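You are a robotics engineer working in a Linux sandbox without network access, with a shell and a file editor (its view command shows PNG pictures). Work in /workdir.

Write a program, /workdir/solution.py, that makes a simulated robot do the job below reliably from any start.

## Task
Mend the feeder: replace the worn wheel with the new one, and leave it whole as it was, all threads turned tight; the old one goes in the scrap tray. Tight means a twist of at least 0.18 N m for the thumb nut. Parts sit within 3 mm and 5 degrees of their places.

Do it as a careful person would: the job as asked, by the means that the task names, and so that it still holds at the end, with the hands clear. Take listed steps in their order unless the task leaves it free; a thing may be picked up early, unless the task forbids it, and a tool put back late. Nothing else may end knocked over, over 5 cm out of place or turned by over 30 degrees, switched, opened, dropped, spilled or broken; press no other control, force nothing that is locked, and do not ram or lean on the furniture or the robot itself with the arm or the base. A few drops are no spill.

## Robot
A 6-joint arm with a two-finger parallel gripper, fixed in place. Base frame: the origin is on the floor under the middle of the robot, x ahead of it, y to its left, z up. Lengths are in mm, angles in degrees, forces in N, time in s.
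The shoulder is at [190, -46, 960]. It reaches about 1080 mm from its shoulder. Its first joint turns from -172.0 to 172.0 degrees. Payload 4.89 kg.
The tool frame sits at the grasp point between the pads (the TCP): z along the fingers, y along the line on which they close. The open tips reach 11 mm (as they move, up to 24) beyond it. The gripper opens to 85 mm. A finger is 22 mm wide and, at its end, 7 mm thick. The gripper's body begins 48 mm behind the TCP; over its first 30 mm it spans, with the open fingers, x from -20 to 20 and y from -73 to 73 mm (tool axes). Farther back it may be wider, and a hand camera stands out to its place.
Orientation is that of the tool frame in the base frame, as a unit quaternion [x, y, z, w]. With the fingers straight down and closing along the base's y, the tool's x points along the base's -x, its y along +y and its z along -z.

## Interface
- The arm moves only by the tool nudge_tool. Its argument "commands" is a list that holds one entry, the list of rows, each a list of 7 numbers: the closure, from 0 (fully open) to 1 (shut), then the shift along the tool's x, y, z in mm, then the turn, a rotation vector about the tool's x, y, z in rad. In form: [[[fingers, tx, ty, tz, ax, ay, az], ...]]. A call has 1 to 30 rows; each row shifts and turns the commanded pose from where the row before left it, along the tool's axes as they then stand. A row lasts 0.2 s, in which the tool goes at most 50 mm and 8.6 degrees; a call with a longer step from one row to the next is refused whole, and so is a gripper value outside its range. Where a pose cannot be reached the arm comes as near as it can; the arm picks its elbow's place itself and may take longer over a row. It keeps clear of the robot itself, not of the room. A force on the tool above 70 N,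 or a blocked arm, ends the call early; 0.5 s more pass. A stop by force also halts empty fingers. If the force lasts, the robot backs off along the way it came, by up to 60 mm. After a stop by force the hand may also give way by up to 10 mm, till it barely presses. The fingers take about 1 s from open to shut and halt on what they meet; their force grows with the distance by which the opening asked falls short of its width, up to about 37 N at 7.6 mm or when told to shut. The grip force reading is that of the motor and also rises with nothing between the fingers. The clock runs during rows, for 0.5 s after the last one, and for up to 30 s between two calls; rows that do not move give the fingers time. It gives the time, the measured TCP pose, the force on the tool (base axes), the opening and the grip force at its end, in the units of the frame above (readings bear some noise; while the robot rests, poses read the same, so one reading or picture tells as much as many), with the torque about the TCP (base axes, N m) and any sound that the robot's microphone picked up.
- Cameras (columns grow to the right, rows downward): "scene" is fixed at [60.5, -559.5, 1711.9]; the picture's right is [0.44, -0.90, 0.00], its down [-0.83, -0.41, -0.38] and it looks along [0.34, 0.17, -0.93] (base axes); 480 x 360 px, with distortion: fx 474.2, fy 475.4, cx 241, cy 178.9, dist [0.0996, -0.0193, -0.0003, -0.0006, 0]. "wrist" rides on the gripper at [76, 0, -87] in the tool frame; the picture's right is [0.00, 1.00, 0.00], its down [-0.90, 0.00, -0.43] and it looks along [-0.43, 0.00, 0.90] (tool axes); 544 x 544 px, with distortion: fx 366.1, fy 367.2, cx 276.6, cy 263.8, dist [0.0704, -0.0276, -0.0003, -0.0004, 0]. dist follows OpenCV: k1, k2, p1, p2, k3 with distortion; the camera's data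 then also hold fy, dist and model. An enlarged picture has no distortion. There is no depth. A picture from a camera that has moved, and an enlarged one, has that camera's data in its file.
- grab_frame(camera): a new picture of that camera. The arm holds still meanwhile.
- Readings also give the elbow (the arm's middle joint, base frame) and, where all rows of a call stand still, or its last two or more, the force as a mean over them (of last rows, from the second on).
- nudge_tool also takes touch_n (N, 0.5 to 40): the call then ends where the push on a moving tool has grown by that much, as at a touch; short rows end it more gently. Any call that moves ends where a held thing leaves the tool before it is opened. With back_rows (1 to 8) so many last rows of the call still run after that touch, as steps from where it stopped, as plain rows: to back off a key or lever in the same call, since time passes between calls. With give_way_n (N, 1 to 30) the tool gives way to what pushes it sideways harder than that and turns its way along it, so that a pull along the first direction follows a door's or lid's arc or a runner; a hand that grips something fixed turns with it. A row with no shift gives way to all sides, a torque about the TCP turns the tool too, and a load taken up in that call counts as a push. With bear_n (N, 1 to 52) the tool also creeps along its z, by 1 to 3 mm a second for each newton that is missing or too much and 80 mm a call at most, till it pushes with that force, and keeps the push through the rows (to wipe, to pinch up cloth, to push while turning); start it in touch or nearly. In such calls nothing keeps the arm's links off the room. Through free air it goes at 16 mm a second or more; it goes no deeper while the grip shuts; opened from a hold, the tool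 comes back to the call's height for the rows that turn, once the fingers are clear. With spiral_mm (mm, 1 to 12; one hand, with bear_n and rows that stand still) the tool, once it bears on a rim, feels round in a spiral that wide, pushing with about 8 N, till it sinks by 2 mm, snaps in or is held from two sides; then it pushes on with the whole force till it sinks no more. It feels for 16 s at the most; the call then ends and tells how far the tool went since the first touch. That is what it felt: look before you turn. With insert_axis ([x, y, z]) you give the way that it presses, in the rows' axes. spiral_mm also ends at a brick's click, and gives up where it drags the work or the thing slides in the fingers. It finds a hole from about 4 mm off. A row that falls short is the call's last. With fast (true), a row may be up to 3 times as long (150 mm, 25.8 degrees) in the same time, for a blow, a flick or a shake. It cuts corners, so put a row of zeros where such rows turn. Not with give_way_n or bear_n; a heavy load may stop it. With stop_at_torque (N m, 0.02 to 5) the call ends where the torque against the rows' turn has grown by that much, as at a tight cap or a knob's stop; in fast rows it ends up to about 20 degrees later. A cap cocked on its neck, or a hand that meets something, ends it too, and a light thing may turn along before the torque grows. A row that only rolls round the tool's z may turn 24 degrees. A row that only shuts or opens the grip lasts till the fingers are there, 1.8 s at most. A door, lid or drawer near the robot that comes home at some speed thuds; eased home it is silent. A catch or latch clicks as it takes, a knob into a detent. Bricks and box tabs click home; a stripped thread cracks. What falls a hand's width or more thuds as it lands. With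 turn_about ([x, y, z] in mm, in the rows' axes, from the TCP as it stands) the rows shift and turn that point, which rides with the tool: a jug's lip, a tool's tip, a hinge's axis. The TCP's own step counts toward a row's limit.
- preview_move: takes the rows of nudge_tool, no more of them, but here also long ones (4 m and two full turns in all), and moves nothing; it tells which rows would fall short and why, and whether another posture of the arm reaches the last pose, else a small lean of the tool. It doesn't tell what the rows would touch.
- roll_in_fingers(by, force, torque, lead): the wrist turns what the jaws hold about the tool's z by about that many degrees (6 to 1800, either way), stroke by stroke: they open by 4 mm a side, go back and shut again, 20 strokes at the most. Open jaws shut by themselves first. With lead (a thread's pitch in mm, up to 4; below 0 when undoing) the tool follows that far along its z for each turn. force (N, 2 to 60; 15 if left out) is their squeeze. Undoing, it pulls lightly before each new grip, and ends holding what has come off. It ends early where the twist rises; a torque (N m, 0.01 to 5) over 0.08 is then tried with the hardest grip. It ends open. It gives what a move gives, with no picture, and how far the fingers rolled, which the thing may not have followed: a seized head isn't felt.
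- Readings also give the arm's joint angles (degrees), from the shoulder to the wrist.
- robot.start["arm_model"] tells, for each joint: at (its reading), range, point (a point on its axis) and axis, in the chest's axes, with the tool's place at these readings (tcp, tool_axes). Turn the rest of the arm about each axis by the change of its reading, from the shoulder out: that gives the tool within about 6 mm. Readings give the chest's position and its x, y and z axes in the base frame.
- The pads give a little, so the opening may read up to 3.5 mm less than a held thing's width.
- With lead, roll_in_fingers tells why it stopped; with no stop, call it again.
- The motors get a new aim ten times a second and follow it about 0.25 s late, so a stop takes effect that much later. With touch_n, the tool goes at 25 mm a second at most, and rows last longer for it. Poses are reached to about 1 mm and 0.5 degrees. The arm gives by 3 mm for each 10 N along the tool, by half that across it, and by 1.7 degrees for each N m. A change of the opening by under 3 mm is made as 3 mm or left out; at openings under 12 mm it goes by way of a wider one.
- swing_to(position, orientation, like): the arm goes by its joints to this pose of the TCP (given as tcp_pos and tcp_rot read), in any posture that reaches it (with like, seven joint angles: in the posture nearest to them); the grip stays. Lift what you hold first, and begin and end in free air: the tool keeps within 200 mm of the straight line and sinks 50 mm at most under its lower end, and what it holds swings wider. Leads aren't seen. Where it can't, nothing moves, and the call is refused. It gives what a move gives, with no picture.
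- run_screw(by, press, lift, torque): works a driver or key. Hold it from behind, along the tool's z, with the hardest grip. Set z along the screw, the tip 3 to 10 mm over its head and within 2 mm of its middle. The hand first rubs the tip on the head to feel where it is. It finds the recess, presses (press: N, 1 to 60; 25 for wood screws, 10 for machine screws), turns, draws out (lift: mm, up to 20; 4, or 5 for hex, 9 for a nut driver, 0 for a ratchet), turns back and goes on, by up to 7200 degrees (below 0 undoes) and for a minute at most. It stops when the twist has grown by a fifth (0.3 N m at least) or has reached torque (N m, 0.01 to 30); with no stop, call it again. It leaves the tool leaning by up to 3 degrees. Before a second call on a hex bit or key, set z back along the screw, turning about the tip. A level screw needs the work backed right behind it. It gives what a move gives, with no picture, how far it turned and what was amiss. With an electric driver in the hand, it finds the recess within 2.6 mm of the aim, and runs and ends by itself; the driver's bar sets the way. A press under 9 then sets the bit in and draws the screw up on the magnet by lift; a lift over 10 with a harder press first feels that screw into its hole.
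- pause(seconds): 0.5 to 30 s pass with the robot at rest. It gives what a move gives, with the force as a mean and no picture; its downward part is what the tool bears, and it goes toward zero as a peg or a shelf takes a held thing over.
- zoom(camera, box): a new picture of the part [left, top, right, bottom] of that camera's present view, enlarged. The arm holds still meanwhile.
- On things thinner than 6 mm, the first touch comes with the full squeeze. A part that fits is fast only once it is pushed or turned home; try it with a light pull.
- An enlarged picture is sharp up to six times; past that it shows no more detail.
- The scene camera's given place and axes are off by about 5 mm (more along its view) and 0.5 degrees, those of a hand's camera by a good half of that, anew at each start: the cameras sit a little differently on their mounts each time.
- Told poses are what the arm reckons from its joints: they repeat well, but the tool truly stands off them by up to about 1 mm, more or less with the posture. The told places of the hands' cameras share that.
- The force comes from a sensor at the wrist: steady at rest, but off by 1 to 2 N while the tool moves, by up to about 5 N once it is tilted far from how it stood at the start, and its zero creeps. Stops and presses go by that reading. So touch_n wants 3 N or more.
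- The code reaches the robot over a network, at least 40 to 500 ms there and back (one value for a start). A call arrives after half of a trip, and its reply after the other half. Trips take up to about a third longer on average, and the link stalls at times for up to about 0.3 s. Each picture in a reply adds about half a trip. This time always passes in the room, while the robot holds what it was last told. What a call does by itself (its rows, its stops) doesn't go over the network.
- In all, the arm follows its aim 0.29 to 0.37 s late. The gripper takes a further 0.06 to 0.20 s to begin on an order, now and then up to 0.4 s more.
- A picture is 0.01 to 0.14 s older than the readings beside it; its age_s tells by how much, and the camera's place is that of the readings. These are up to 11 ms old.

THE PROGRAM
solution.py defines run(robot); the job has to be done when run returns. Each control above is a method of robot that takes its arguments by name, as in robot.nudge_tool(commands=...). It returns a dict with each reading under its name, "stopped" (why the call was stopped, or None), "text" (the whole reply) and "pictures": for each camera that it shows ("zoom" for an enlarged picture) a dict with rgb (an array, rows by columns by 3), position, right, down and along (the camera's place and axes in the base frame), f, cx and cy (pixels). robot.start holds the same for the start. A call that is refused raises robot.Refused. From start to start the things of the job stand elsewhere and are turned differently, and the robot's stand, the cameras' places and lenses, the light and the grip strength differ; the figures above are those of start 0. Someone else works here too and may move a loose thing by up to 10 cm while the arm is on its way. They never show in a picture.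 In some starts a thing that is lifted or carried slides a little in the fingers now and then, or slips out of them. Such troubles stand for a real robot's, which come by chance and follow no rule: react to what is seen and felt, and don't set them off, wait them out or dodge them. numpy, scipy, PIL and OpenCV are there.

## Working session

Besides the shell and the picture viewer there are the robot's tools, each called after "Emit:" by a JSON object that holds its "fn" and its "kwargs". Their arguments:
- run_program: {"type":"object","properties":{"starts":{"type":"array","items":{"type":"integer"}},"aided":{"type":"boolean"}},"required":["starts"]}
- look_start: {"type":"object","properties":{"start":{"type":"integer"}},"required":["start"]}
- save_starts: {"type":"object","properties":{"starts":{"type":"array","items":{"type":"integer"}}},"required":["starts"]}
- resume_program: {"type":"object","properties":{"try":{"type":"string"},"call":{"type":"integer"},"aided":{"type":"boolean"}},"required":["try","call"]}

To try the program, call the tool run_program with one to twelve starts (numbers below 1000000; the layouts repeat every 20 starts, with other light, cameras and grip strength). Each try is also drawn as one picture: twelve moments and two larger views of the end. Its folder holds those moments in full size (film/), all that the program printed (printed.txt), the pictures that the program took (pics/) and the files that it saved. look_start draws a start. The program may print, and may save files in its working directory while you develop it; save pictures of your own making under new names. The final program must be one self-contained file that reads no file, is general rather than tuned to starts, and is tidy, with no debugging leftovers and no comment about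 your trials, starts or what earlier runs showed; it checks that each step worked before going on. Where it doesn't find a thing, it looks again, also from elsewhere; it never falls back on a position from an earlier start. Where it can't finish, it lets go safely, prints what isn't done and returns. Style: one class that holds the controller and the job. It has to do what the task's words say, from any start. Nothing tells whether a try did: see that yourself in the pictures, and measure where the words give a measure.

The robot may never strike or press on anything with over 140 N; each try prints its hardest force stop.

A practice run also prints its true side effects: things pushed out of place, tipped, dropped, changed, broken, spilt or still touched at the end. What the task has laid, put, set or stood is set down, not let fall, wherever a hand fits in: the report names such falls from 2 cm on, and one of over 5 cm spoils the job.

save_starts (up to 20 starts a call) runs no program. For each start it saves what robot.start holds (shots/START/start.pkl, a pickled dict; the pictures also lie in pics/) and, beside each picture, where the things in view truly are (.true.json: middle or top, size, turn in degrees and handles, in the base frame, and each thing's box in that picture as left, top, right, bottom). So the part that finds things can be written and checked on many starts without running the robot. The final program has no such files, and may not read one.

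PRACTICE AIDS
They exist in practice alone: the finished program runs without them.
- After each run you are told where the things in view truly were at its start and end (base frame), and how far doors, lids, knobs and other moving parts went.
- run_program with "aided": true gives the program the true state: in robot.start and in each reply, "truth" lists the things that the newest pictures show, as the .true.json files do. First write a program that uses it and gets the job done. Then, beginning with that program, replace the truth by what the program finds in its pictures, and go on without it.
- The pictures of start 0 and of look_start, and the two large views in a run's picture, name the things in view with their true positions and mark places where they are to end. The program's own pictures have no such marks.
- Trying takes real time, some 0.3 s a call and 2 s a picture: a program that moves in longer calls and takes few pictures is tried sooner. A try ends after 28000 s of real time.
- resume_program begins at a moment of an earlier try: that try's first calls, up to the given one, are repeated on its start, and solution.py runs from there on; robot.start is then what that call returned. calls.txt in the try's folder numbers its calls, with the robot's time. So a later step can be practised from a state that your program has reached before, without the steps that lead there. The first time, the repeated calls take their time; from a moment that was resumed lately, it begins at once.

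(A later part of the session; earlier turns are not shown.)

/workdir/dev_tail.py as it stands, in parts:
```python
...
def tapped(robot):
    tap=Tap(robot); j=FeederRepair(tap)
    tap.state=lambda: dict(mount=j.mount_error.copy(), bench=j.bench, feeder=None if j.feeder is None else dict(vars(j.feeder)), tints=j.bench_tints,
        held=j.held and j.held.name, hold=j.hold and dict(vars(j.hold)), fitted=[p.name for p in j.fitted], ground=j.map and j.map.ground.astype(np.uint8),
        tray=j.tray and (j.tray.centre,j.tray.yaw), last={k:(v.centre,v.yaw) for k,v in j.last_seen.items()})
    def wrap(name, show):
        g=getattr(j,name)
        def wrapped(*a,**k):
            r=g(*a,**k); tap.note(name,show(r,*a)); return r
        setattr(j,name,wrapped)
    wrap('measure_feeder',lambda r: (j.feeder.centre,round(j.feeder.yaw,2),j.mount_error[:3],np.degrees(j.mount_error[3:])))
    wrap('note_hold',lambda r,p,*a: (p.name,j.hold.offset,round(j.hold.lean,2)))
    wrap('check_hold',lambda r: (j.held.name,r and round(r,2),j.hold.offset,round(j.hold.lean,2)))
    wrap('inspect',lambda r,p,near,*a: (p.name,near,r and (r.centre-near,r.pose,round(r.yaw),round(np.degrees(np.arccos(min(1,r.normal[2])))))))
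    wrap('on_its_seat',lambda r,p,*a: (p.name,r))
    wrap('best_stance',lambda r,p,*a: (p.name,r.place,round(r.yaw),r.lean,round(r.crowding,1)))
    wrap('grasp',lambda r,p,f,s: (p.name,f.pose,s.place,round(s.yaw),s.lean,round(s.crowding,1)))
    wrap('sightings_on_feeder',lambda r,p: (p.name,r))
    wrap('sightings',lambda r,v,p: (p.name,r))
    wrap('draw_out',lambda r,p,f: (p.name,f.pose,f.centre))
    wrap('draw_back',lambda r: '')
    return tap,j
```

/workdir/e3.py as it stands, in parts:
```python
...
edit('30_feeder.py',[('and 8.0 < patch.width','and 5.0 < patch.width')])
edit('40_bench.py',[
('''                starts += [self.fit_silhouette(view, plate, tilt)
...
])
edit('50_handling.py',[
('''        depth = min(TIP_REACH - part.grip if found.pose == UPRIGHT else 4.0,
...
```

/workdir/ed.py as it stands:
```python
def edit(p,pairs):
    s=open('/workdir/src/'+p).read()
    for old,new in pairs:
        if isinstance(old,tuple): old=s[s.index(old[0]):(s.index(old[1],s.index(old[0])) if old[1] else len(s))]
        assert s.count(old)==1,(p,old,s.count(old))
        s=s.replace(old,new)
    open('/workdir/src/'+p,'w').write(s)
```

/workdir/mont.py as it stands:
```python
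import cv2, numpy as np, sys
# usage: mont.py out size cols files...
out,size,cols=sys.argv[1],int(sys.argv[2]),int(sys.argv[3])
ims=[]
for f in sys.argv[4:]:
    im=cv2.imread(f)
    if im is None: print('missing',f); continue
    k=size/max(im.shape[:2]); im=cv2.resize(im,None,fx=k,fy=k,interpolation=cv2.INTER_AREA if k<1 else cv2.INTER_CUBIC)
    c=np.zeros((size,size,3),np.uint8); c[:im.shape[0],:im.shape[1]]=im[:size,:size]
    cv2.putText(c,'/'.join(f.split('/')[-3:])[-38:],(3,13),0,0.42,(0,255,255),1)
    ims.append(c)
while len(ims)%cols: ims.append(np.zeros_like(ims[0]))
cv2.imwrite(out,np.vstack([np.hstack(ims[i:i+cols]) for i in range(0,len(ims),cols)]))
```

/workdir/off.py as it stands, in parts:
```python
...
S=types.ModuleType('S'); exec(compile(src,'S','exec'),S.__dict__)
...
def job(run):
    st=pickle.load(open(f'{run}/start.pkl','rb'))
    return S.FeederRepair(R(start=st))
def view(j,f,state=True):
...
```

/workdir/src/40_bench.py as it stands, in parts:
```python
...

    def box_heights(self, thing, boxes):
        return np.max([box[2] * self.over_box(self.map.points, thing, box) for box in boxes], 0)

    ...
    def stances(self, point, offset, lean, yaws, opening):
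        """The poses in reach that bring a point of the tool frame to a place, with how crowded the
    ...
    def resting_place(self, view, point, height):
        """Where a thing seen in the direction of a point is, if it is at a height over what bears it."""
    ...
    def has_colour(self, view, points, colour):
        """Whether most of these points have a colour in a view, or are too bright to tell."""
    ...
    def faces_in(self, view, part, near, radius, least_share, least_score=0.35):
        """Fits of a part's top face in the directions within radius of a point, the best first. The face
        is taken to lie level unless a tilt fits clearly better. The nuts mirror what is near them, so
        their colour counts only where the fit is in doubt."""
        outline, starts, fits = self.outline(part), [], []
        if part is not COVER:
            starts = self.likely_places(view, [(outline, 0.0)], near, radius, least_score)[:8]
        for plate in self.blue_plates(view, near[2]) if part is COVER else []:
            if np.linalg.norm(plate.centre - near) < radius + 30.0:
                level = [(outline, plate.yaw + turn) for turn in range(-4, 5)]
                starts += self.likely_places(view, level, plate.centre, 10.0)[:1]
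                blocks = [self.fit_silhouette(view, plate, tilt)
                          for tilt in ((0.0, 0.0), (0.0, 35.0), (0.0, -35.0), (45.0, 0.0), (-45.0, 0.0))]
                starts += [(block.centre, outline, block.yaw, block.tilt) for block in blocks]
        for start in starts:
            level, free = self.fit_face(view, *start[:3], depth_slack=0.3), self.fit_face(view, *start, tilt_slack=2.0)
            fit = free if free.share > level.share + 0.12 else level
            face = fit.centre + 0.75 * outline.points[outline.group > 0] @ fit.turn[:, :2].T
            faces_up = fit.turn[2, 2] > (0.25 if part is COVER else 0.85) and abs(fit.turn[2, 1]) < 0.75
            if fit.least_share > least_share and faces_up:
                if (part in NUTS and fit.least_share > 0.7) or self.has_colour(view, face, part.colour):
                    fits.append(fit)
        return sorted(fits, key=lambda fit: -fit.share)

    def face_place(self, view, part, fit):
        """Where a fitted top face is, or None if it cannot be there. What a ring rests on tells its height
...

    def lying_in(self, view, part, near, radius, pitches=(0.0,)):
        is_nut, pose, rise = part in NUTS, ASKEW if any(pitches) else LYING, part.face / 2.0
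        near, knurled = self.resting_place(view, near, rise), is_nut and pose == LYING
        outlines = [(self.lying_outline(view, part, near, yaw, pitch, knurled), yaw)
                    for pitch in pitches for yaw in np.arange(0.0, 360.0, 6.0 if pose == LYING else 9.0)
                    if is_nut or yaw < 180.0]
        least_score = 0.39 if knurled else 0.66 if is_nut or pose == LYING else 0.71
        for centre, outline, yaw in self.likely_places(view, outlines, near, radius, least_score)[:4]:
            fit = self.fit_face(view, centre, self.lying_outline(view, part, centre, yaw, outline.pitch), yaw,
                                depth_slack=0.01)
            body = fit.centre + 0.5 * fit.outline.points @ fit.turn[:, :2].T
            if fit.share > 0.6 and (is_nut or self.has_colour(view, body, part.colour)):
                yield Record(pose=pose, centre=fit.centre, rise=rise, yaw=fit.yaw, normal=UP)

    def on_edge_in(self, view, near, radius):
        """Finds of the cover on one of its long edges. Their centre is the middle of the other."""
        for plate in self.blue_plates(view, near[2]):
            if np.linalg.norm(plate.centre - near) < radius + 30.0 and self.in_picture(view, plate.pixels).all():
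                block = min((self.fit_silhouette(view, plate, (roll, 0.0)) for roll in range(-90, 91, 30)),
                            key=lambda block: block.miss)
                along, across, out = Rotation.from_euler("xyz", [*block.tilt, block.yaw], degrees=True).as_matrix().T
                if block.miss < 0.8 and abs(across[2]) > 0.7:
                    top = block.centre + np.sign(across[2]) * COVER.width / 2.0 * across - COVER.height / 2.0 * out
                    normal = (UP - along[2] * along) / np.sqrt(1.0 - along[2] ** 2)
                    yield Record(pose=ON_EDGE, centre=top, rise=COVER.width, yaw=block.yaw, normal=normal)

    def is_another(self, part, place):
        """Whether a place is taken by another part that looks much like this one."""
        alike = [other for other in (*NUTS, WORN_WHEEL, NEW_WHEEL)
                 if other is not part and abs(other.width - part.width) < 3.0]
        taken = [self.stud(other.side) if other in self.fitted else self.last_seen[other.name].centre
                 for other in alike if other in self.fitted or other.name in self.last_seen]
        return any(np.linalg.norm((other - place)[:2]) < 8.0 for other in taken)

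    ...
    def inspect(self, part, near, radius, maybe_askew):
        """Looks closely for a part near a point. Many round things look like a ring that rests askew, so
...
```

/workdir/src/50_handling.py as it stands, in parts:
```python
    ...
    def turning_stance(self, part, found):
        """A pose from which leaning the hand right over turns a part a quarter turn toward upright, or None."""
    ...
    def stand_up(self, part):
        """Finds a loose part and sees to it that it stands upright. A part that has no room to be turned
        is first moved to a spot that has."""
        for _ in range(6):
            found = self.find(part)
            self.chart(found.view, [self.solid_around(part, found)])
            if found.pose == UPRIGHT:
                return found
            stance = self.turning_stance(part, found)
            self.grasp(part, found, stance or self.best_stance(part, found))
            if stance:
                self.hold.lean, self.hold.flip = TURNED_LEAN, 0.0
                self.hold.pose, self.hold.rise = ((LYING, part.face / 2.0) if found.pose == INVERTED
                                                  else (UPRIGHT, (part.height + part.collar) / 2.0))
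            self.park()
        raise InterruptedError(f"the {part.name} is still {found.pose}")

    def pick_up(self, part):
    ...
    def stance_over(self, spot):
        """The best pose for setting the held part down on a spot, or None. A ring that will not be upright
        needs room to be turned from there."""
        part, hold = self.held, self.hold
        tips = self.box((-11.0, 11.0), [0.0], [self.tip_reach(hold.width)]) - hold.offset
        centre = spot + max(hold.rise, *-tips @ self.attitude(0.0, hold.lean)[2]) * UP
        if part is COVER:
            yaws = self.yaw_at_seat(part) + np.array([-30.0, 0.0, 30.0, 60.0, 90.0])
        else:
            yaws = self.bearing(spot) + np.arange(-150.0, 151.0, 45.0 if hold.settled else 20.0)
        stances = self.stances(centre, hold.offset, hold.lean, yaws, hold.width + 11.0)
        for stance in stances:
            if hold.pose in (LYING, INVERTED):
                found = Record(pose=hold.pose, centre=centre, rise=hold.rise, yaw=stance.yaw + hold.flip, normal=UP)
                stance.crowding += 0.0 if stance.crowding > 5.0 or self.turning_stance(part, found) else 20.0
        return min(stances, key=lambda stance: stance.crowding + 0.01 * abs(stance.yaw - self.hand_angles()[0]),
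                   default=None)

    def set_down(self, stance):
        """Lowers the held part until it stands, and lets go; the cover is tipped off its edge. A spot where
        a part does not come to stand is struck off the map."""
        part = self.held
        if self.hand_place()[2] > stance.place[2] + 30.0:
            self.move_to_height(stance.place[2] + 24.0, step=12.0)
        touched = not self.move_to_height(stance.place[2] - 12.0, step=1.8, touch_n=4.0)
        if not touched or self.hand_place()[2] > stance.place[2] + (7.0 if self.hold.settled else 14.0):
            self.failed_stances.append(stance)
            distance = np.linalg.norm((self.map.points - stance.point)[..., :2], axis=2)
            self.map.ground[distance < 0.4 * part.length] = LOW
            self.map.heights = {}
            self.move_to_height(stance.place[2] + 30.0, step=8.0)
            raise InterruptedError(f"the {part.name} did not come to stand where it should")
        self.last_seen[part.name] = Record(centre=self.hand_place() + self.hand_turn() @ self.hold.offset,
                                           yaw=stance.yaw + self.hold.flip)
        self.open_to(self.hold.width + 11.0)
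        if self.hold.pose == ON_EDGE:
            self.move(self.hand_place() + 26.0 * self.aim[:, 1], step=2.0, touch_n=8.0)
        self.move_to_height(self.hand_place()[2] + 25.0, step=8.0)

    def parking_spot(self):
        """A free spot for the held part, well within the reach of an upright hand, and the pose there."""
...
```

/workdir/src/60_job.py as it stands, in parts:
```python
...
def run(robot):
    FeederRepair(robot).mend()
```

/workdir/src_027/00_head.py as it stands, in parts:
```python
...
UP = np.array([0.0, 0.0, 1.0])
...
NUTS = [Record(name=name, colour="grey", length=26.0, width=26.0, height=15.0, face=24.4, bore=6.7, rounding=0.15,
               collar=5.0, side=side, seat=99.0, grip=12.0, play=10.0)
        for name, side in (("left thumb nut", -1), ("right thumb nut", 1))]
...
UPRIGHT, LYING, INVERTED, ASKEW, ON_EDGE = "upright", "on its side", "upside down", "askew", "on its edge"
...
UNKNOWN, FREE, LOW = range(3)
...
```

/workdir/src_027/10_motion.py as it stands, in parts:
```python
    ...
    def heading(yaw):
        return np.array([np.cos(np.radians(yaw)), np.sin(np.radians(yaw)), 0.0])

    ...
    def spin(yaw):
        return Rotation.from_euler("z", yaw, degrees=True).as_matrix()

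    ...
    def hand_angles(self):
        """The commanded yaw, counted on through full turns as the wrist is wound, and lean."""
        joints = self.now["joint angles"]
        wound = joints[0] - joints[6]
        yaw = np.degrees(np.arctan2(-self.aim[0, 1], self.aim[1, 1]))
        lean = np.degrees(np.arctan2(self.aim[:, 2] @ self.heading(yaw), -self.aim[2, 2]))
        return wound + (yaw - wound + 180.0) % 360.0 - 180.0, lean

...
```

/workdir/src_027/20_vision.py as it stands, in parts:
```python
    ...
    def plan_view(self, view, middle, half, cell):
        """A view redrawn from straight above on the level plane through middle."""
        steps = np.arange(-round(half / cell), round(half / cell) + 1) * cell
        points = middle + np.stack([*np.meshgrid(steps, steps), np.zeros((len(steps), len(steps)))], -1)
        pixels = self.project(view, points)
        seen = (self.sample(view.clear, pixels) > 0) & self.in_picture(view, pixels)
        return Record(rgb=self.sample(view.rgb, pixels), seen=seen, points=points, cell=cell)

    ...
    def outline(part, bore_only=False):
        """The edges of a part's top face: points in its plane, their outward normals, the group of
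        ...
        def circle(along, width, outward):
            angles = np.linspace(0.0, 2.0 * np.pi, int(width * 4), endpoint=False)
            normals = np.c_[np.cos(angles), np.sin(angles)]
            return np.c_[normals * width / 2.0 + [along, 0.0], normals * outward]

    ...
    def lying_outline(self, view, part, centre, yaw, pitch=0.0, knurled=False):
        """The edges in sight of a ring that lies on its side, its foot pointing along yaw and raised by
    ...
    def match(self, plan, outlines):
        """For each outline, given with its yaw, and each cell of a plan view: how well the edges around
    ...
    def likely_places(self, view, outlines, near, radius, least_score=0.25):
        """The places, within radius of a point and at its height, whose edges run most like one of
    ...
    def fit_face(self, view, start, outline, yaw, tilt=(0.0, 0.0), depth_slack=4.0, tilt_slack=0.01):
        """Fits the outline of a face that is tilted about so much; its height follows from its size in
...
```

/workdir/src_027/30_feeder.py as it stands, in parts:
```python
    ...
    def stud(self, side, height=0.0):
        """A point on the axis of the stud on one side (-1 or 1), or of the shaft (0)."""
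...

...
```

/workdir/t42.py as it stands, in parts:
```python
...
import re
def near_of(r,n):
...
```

View /workdir/m.png

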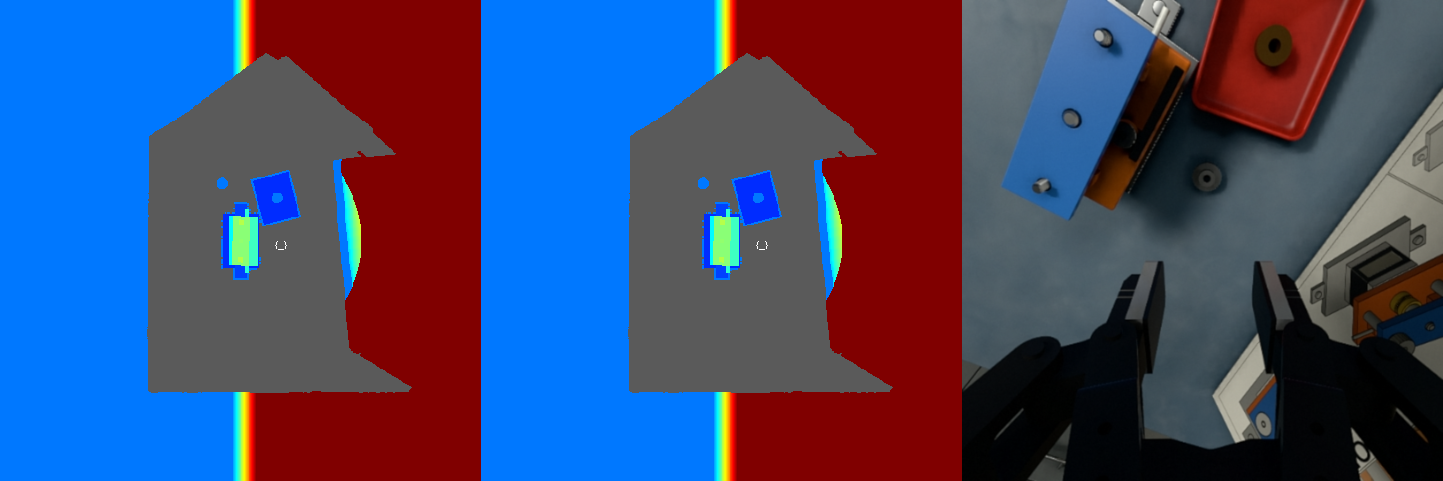

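```bash
cd /workdir && python3 - <<'E'
from ed import edit
edit('50_handling.py',[(("        stances = self.stances(centre, hold.offset, hold.lean, yaws, hold.width + 11.0)","    def set_down("),
'''        stances = sorted(self.stances(centre, hold.offset, hold.lean, yaws, hold.width + 11.0),
                         key=lambda stance: stance.crowding + 0.01 * abs(stance.yaw - self.hand_angles()[0]))
        if stances and hold.pose in (LYING, INVERTED):
            for stance in stances if hold.pose == LYING else stances[:1]:
                finds = (Record(pose=hold.pose, centre=centre, rise=hold.rise, yaw=yaw, normal=UP)
                         for yaw in stance.yaw + hold.flip + np.array([0.0, -5.0, 5.0]))
                if stance.crowding < 5.0 and all(self.turning_stance(part, found) for found in finds):
                    return stance
            stances[0].crowding += 20.0
        return stances[0] if stances else None

'''),
("""            distance = np.linalg.norm((self.map.points - stance.point)[..., :2], axis=2)
            self.map.ground[distance < 0.4 * part.length] = LOW
            self.map.heights = {}
""","""            self.strike_off(stance.point, 0.4 * part.length)
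"""),
("""                                                  else (UPRIGHT, (part.height + part.collar) / 2.0))
""","""                                                  else (UPRIGHT, (part.height + part.collar) / 2.0))
            elif found.pose in (LYING, INVERTED):
                self.strike_off(found.centre, 6.0)
""")])
edit('40_bench.py',[("""    def box_heights(self, thing, boxes):
""",'''    def strike_off(self, spot, radius):
        """Marks a spot as taken, until it is seen again."""
        self.map.ground[np.linalg.norm((self.map.points - spot)[..., :2], axis=2) < radius] = LOW
        self.map.heights = {}

    def box_heights(self, thing, boxes):
''')])
E
cat >> t45.py <<'E'
import time
t=time.time(); print(j.parking_spot()[0],time.time()-t)
for part,pose,rise,off,lean in ((S.BUSH,S.UPRIGHT,6.5,22.5,-54.),(S.NUT,S.LYING,12.2,23,-54.),(S.NUT,S.LYING,12.2,19,0.),(S.BUSH,S.LYING,9,20,0.)):
    j.held=part; j.hold=R(offset=np.array([0,0,off]),width=part.width,lean=lean,pose=pose,rise=rise,flip=0.,settled=False)
    t=time.time(); s=j.parking_spot(); print(part.name,s[0],s[1].yaw,s[1].crowding,round(time.time()-t,1))
for r,n in [('028_start311',n) for n in (471,668,518,548,599,620,644,751)]:
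    import t42
    j=job('runs/'+r); v=view(j,f'runs/{r}/v{n}.pkl'); j.look_closely=lambda *a: v
    f=j.inspect(S.NUTS[1],t42.near_of(r,n),18.,False); print(n,f and (f.pose,f.centre,round(f.yaw)))
E
python3 t45.py | tail -13
```

```text
[ 504.77 -689.72  739.7 ] 0.7323977947235107
spacer bush [ 314.77 -679.72  739.7 ] -179.4529833990511 0.0 0.7
left thumb nut [ 314.77 -719.72  739.7 ] -180.50659982059847 20.0 2.6
left thumb nut [ 404.77 -499.72  739.7 ] -205.39706608181135 0.0 1.9
spacer bush [ 504.77 -709.72  739.7 ] -107.92519310062585 0.6375 0.9
471 None
668 ('upright', array([ 415.08, -620.35,  756.16]), 0)
518 None
548 ('on its side', array([ 621.56, -433.45,  752.1 ]), 3)
599 ('on its side', array([ 597.34, -428.14,  752.1 ]), 2)
620 ('on its side', array([ 570.9 , -427.63,  752.1 ]), 3)
644 ('on its side', array([ 563.52, -463.85,  752.1 ]), -41)
751 ('on its side', array([ 400.95, -558.38,  752.1 ]), -88)
```

```bash
cd /workdir && cat > t46.py <<'E'
from off import *
import t42
r='028_start311'; ims=[]
for n in (471,668):
    j=job('runs/'+r); v=view(j,f'runs/{r}/v{n}.pkl'); part=S.NUT; near=j.resting_place(v,t42.near_of(r,n),15.); o=j.outline(part)
    plan=j.plan_view(v,near,32,.4); print(j.match(plan,[(o,0.)]).max())
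    im=v.rgb[...,::-1].astype(np.uint8).copy()
    for st in j.likely_places(v,[(o,0.)],near,18.,.3)[:1]:
        for f in (j.fit_face(v,*st,depth_slack=.3),j.fit_face(v,*st,tilt_slack=2.)): print(f.centre,f.share,f.least_share,f.turn[:,2],j.face_place(v,part,f))
        for p,ok in zip(f.pixels,f.found): cv2.circle(im,(int(p[0]),int(p[1])),1,(0,255,0) if ok else (0,0,255),-1)
    ims.append(im)
cv2.imwrite('m.png',np.hstack(ims))
E
python3 t46.py
```

```text
0.8763306
[ 413.58 -586.95  767.72] 0.7479674796747967 0.46153846153846156 [-0. -0.  1.] [ 415.65 -590.32  754.9 ]
[ 414.07 -587.62  766.22] 0.8211382113821138 0.6923076923076923 [ 0.05 -0.09  0.99] [ 415.7  -590.26  756.19]
0.8829855
[ 413.03 -616.79  768.18] 0.7235772357723578 0.46153846153846156 [-0. -0.  1.] [ 415.09 -620.33  754.9 ]
[ 413.6  -617.81  765.64] 0.9105691056910569 0.8461538461538461 [ 0.02 -0.1   0.99] [ 415.08 -620.35  756.16]
```

View /workdir/m.png

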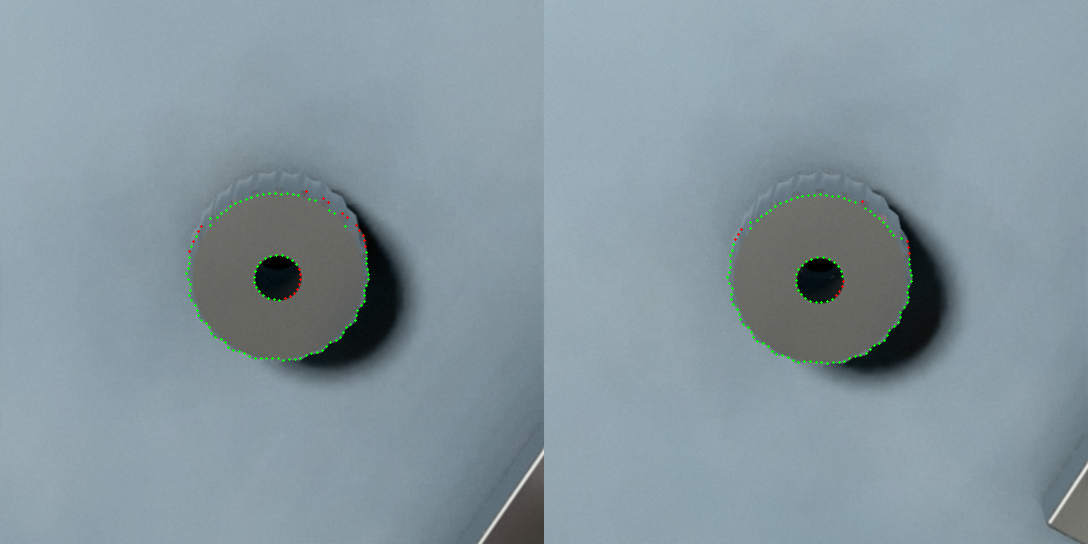

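```bash
cd /workdir && python3 - <<'E'
from ed import edit
edit('40_bench.py',[("fit = free if free.share > level.share + 0.12 else level","fit = level if level.least_share > least_share and level.share > free.share - 0.12 else free")])
E
cat > t47.py <<'E'
from off import *
from multiprocessing import Pool
import time
from collections import Counter
cv2.setNumThreads(1)
rows=pickle.load(open('zooms2.pkl','rb'))
P={p.name:p for p in (*S.NUTS,S.COVER,S.BUSH,S.WORN_WHEEL,S.NEW_WHEEL)}
def one(x):
    r,n,name,near,none,g,t=x; part=P[name]
    j=job(r); v=view(j,f'{r}/v{n:03d}.pkl'); j.look_closely=lambda *a: v; t0=time.time()
    f=j.inspect(part,near,18.,False)
    err=None
    if f and t:
        c=f.centre-(f.normal*part.height/2 if f.pose==S.UPRIGHT else -2.5*S.UP if f.pose==S.INVERTED else 20*S.UP if f.pose==S.ON_EDGE else -part.collar/2*j.heading(f.yaw)); err=np.round(c-t['centre'],1)
    return r[5:],n,name[-8:],t and t['tilt'],none,f and f.pose,err,round(time.time()-t0,1)
if __name__=='__main__':
    sel=[x for x in rows if 'cover' not in x[2] and (x[6] or x[1]%3==0)]
    print(len(sel))
    with Pool(2) as p: res=p.map(one,sel,4)
    pickle.dump(res,open('t47.pkl','wb'))
    print(Counter(('nut' in x[2],x[3] and round(x[3]/30)*30,x[5]) for x in res))
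    print('false?',[(x[0],x[1],x[2],x[5]) for x in res if x[3] is None and x[4] and x[5]])
    print('lost',[(x[0],x[1],x[2],x[3]) for x in res if x[3] is not None and not x[4] and not x[5]])
    print('far',[(x[0],x[1],x[2],x[3],x[5],x[6]) for x in res if x[6] is not None and np.abs(x[6]).max()>3.5])
E
export OMP_NUM_THREADS=1 OPENBLAS_NUM_THREADS=1; time python3 t47.py 2>&1 | sed 's/array//g' | cut -c1-1800
```

```text
1144
Counter({(False, 0, 'upright'): 269, (True, None, None): 262, (True, 0, 'upright'): 215, (True, 90, 'on its side'): 120, (False, None, None): 86, (False, 90, 'on its side'): 70, (True, 180, 'upside down'): 39, (True, 150, None): 16, (True, None, 'upside down'): 15, (False, None, 'upright'): 11, (False, 180, 'upright'): 9, (False, None, 'on its side'): 7, (True, None, 'on its side'): 6, (True, 180, None): 5, (True, 0, None): 5, (True, 90, None): 3, (True, 60, 'on its side'): 2, (True, 150, 'upright'): 2, (True, 60, None): 1, (False, 90, None): 1})
false? [('018_start13', 627, 'humb nut', 'upside down'), ('018_start13', 651, 'humb nut', 'upside down'), ('018_start9', 513, 'humb nut', 'upside down'), ('018_start9', 543, 'humb nut', 'upside down'), ('018_start9', 561, 'humb nut', 'upside down'), ('018_start9', 774, 'humb nut', 'upside down'), ('018_start9', 798, 'humb nut', 'upside down'), ('018_start9', 840, 'humb nut', 'upside down'), ('021_start1', 183, 'humb nut', 'on its side'), ('025_start1', 306, 'humb nut', 'on its side'), ('025_start11', 213, 'humb nut', 'on its side'), ('025_start8', 267, 'humb nut', 'on its side'), ('025_start9', 315, 'humb nut', 'on its side')]
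lost [('028_start311', 518, 'humb nut', 90)]
far [('019_start5', 367, 'humb nut', 57, 'on its side', ([ 6.9, -1.6, -5.4])), ('019_start5', 389, 'humb nut', 57, 'on its side', ([ 0.3, -7. , -5.4])), ('021_start4', 134, 'humb nut', 0, 'upright', ([-2.9, -1.3,  8.1])), ('021_start4', 207, 'humb nut', 0, 'upright', ([ 1.3, -2.2, -5.5])), ('024_start4', 214, 'humb nut', 0, 'upright', ([ 1.2, -2.6, -5.4])), ('025_start8', 206, 'humb nut', 90, 'on its side', ([ 1. , -1.7, -4.6])), ('025_start8', 317, 'humb nut', 90, 'on its side', ([ 1.1, -1.9, -4.6]))]
real	3m27.735s
user	6m47.664s
sys	0m1.371s
```

```bash
cd /workdir && python3 - <<'E'
import pickle,subprocess
res=pickle.load(open('t47.pkl','rb'))
fs=[('018_start13',627),('018_start9',513),('021_start1',183),('025_start1',306),('025_start11',213),('025_start8',267),('025_start9',315)]
fs+=[(x[0],x[1]) for x in res if 'nut' in x[2] and x[3] in (0,180) and not x[5]][:8]
print([(x[0],x[1],x[3]) for x in res if 'nut' in x[2] and x[3] in (0,180) and not x[5]])
subprocess.run(['python3','mont.py','m.png','260','5',*[f'runs/{r}/v{n:03d}.jpg' for r,n in fs]])
E
```

```text
[('018_start11', 223, 180), ('018_start3', 704, 0), ('018_start9', 164, 0), ('019_start18', 579, 0), ('022_start109', 544, 0), ('024_start4', 140, 0)]
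```

View /workdir/m.png

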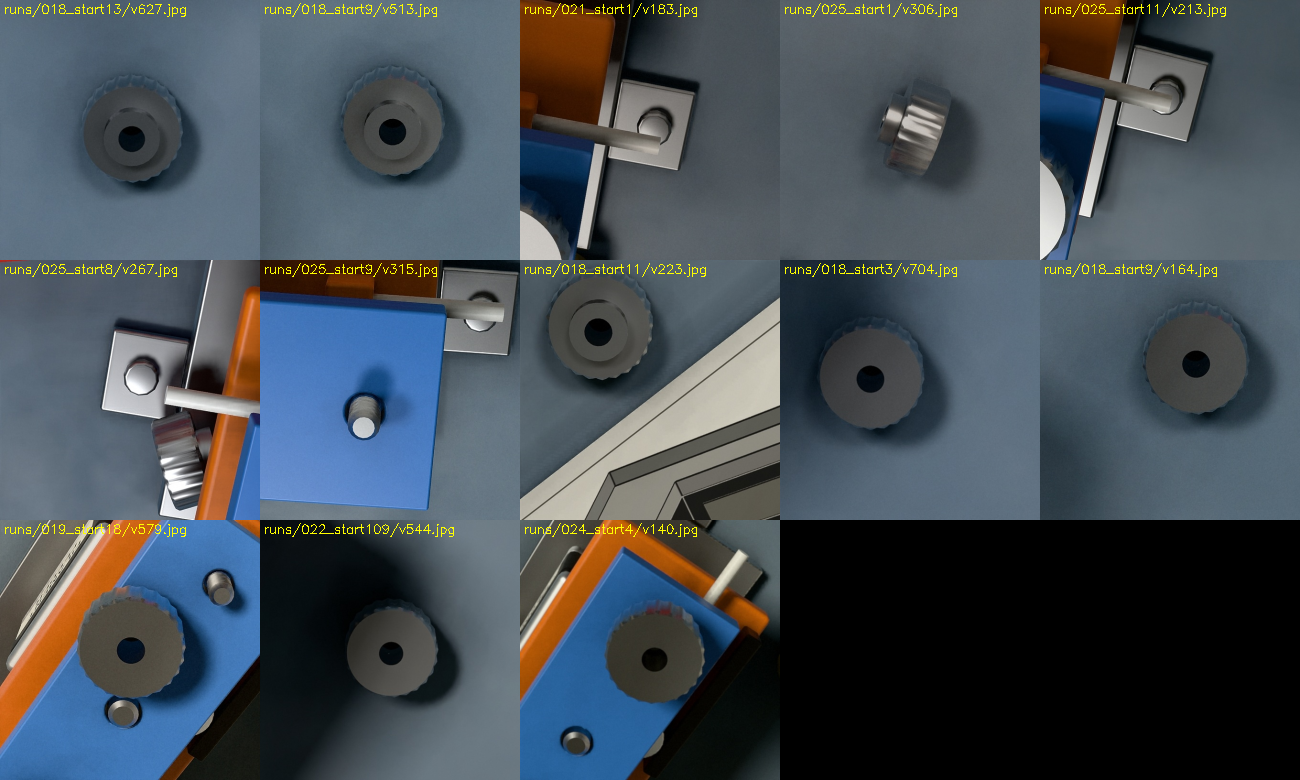

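```bash
cd /workdir && cat > t48.py <<'E'
from off import *
rows={(x[0][5:],x[1]):x for x in pickle.load(open('zooms2.pkl','rb'))}
for key in (('021_start1',183),('025_start11',213),('025_start9',315),('025_start1',306),('025_start8',267),('028_start311',518)):
    r,n,name,near=rows[key][:4]; part=S.NUT
    j=job(r); v=view(j,f'{r}/v{n:03d}.pkl'); near=j.resting_place(v,near,12.2)
    outl=[(j.lying_outline(v,part,near,yaw,0.,True),yaw) for yaw in np.arange(0,360,6.)]
    size=np.linalg.norm(outl[0][0].points,axis=1).max(); cell=max(.3,0.8*np.linalg.norm(near-v.place)/v.focal[0])
    plan=j.plan_view(v,near,18+size+2,cell); sc=j.match(plan,outl).max(0)
    for c,o,yaw in j.likely_places(v,outl,near,18.,0.35)[:2]:
        s=sc[np.unravel_index(np.argmin(np.linalg.norm(plan.points-c,axis=2)),sc.shape)]
        f=j.fit_face(v,c,j.lying_outline(v,part,c,yaw),yaw,depth_slack=.01); print(key,round(s,3),round(f.share,2),round(f.least_share,2),(c-j.stud(0))@j.spin(j.feeder.yaw))
for key in (('018_start3',704),('018_start9',164),('019_start18',579),('022_start109',544),('024_start4',140)):
    r,n,name,near0=rows[key][:4]; part=[p for p in S.NUTS if p.name==name][0]
    j=job(r); v=view(j,f'{r}/v{n:03d}.pkl'); near=j.resting_place(v,near0,15.); o=j.outline(part)
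    print(key,near0,near,rows[key][6]['centre'])
    for st in j.likely_places(v,[(o,0.)],near,25.,.5)[:1]:
        for f in (j.fit_face(v,*st,depth_slack=.3),j.fit_face(v,*st,tilt_slack=2.)): print('    ',st[0],f.centre,round(f.share,2),round(f.least_share,2),f.turn[2,2].round(3),j.face_place(v,part,f),j.is_another(part,f.centre))
E
python3 t48.py
```

```text
('021_start1', 183) 0.431 0.9 0.67 [66.31  6.41 12.2 ]
('021_start1', 183) 0.385 0.94 0.71 [ 66.94 -16.08  12.2 ]
('025_start11', 213) 0.397 0.79 0.0 [66.04  7.09 12.2 ]
('025_start11', 213) 0.362 0.73 0.08 [65.82 -7.31 12.2 ]
('025_start9', 315) 0.4 0.82 0.0 [ 60.58   7.1  111.2 ]
('025_start1', 306) 0.426 0.92 0.88 [-141.41  -11.52   12.2 ]
('025_start8', 267) 0.399 0.76 0.29 [-71.41  -1.32  12.2 ]
('025_start8', 267) 0.382 0.79 0.0 [-76.23   5.26  12.2 ]
('028_start311', 518) 0.39 0.98 0.92 [-138.73  115.14   12.2 ]
('018_start3', 704) [605.03 465.58 755.3 ] [605.03 465.58 755.3 ] [610.0, 455.0, 747.0]
     [609.23 455.98 755.3 ] [608.81 455.83 756.48] 0.88 0.85 1.0 [609.08 456.01 755.3 ] True
     [609.23 455.98 755.3 ] [608.73 455.78 756.86] 0.91 0.89 0.999 [608.99 455.96 755.76] True
('018_start9', 164) [ 494.43 -609.04  755.  ] [ 494.43 -609.04  755.  ] [495.0, -600.0, 747.0]
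     [ 495.33 -600.04  755.  ] [ 495.17 -600.05  755.03] 0.93 0.91 1.0 [ 495.18 -600.05  755.  ] True
     [ 495.33 -600.04  755.  ] [ 495.13 -600.    755.28] 0.97 0.96 1.0 [ 495.12 -599.98  755.34] True
('019_start18', 579) [559.63 344.41 854.1 ] [559.63 344.41 854.1 ] [560.0, 344.0, 846.0]
     [559.63 343.81 854.1 ] [556.45 342.27 862.99] 0.78 0.5 1.0 [559.31 344.11 854.1 ] False
     [559.63 343.81 854.1 ] [556.35 342.17 863.47] 0.78 0.5 1.0 [559.26 344.05 854.4 ] False
('022_start109', 544) [ 493.11 -659.51  755.  ] [ 493.11 -659.51  755.  ] [494.0, -660.0, 747.0]
     [ 493.11 -660.41  755.  ] [ 492.27 -658.4   761.37] 0.82 0.46 1.0 [ 493.31 -659.97  755.  ] False
     [ 493.11 -660.41  755.  ] [ 492.05 -657.9   762.96] 0.8 0.31 0.998 [ 493.21 -659.65  755.85] False
('024_start4', 140) [588.69 354.55 854.1 ] [588.69 354.55 854.1 ] [588.0, 355.0, 852.0]
     [590.19 356.65 854.1 ] [585.31 353.41 867.94] 0.78 0.31 1.0 [585.31 353.41 867.94] False
     [590.19 356.65 854.1 ] [585.23 353.32 868.3 ] 0.77 0.31 1.0 [585.23 353.32 868.3 ] False
```

```bash
cd /workdir && python3 - <<'E'
from ed import edit
edit('40_bench.py',[(("    def lying_in(self","    def on_edge_in("),'''    def lying_in(self, view, part, near, radius, pitches=(0.0,)):
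        """Finds of a ring on its side. A nut's knurling may show only faintly; then all its edges have to fit."""
        is_nut, pose, rise = part in NUTS, ASKEW if any(pitches) else LYING, part.face / 2.0
        near, knurled = self.resting_place(view, near, rise), is_nut and pose == LYING
        outlines = [(self.lying_outline(view, part, near, yaw, pitch, knurled), yaw)
                    for pitch in pitches for yaw in np.arange(0.0, 360.0, 6.0 if pose == LYING else 9.0)
                    if is_nut or yaw < 180.0]
        demands = [(0.45, 0.0), (0.36, 0.8)] if knurled else [(0.66 if is_nut or pose == LYING else 0.71, 0.0)]
        for least_score, least_share in demands:
            for centre, outline, yaw in self.likely_places(view, outlines, near, radius, least_score)[:4]:
                fit = self.fit_face(view, centre, self.lying_outline(view, part, centre, yaw, outline.pitch), yaw,
                                    depth_slack=0.01)
                body = fit.centre + 0.5 * fit.outline.points @ fit.turn[:, :2].T
                fits = fit.share > 0.6 and fit.least_share >= least_share
                if fits and (is_nut or self.has_colour(view, body, part.colour)):
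                    yield Record(pose=pose, centre=fit.centre, rise=rise, yaw=fit.yaw, normal=UP)

''')])
E
sed -i "s/sel=\[x for x in rows if .*/sel=[x for x in rows if 'nut' in x[2] and ((x[6] and 8<x[6]['tilt']<172) or (not x[6] and x[1]%3<2))]/" t47.py
export OMP_NUM_THREADS=1 OPENBLAS_NUM_THREADS=1; time python3 t47.py 2>&1 | sed "s/array//g; s/([^()]*'upside down'), //g" | cut -c1-1200
```

```text
706
Counter({(True, None, None): 517, (True, 90, 'on its side'): 104, (True, None, 'upside down'): 27, (True, 90, None): 19, (True, 150, None): 16, (True, 180, 'upside down'): 6, (True, 180, None): 4, (True, None, 'upright'): 3, (True, None, 'on its side'): 3, (True, 60, 'on its side'): 2, (True, 0, 'upright'): 2, (True, 150, 'upright'): 2, (True, 60, None): 1})
false? [('019_start19', 391, 'humb nut', 'on its side'), ('025_start1', 306, 'humb nut', 'on its side')]
lost [('028_start311', 548, 'humb nut', 90), ('028_start311', 564, 'humb nut', 90), ('028_start311', 599, 'humb nut', 90), ('028_start311', 620, 'humb nut', 90)]
far [('019_start5', 367, 'humb nut', 57, 'on its side', ([ 6.9, -1.6, -5.4])), ('019_start5', 389, 'humb nut', 57, 'on its side', ([ 0.3, -7. , -5.4])), ('025_start8', 206, 'humb nut', 90, 'on its side', ([ 1. , -1.7, -4.6])), ('025_start8', 317, 'humb nut', 90, 'on its side', ([ 1.1, -1.9, -4.6]))]
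real	5m29.321s
user	10m50.572s
sys	0m1.358s
```

```bash
cd /workdir && python3 - <<'E'
import pickle
res=pickle.load(open('t44.pkl','rb'))
L=[(round(sh,2),round(ls,2),round(float(s),2),'T' if tilt and 80<tilt<100 and err<3.5 else 'near' if tilt and 80<tilt<100 else f'F{tilt}',r[5:],n) for r,n,tilt,out in res for s,sh,ls,err in out if .36<s<.45 and sh>.85]
for x in sorted(L,reverse=True): print(*x)
E
```

```text
0.99 0.99 0.41 T 028_start311 579
0.99 0.99 0.4 T 028_start311 533
0.99 0.75 0.44 T 028_start311 620
0.98 0.92 0.39 T 028_start311 518
0.98 0.75 0.44 T 028_start311 599
0.98 0.75 0.42 T 028_start311 564
0.97 0.5 0.41 T 028_start311 548
0.94 0.0 0.42 FNone 025_start1 215
0.9 0.7 0.45 T 019_start18 191
0.89 0.79 0.44 T 021_start17 144
0.88 0.78 0.38 FNone 019_start9 135
0.88 0.14 0.42 near 019_start12 414
0.88 0.14 0.42 near 019_start12 315
0.87 0.83 0.37 F168 024_start6 170
0.87 0.14 0.43 near 019_start12 300
```

```bash
cd /workdir && python3 - <<'E'
from ed import edit
edit('40_bench.py',[("[(0.45, 0.0), (0.36, 0.8)] if knurled else [(0.66 if is_nut or pose == LYING else 0.71, 0.0)]","[(0.45, 0.6), (0.37, 0.95)] if knurled else [(0.66 if is_nut or pose == LYING else 0.71, 0.6)]"),
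("""                fits = fit.share > 0.6 and fit.least_share >= least_share
                if fits and (is_nut""","""                if fit.share > least_share and (is_nut""")])
E
sed -i "s/lambda r,p,near,\*a: (p.name,near/lambda r,p,near,*a: (p.name,near/" dev_tail.py; grep -n "def wrapped" -A2 dev_tail.py; rm -rf runs/01[6-7]_* runs/026_*/pics runs/027_*/pics; ./build.sh d_full.py && echo built
```

```text
44:        def wrapped(*a,**k):
45-            r=g(*a,**k); tap.note(name,show(r,*a)); return r
46-        setattr(j,name,wrapped)
built
```

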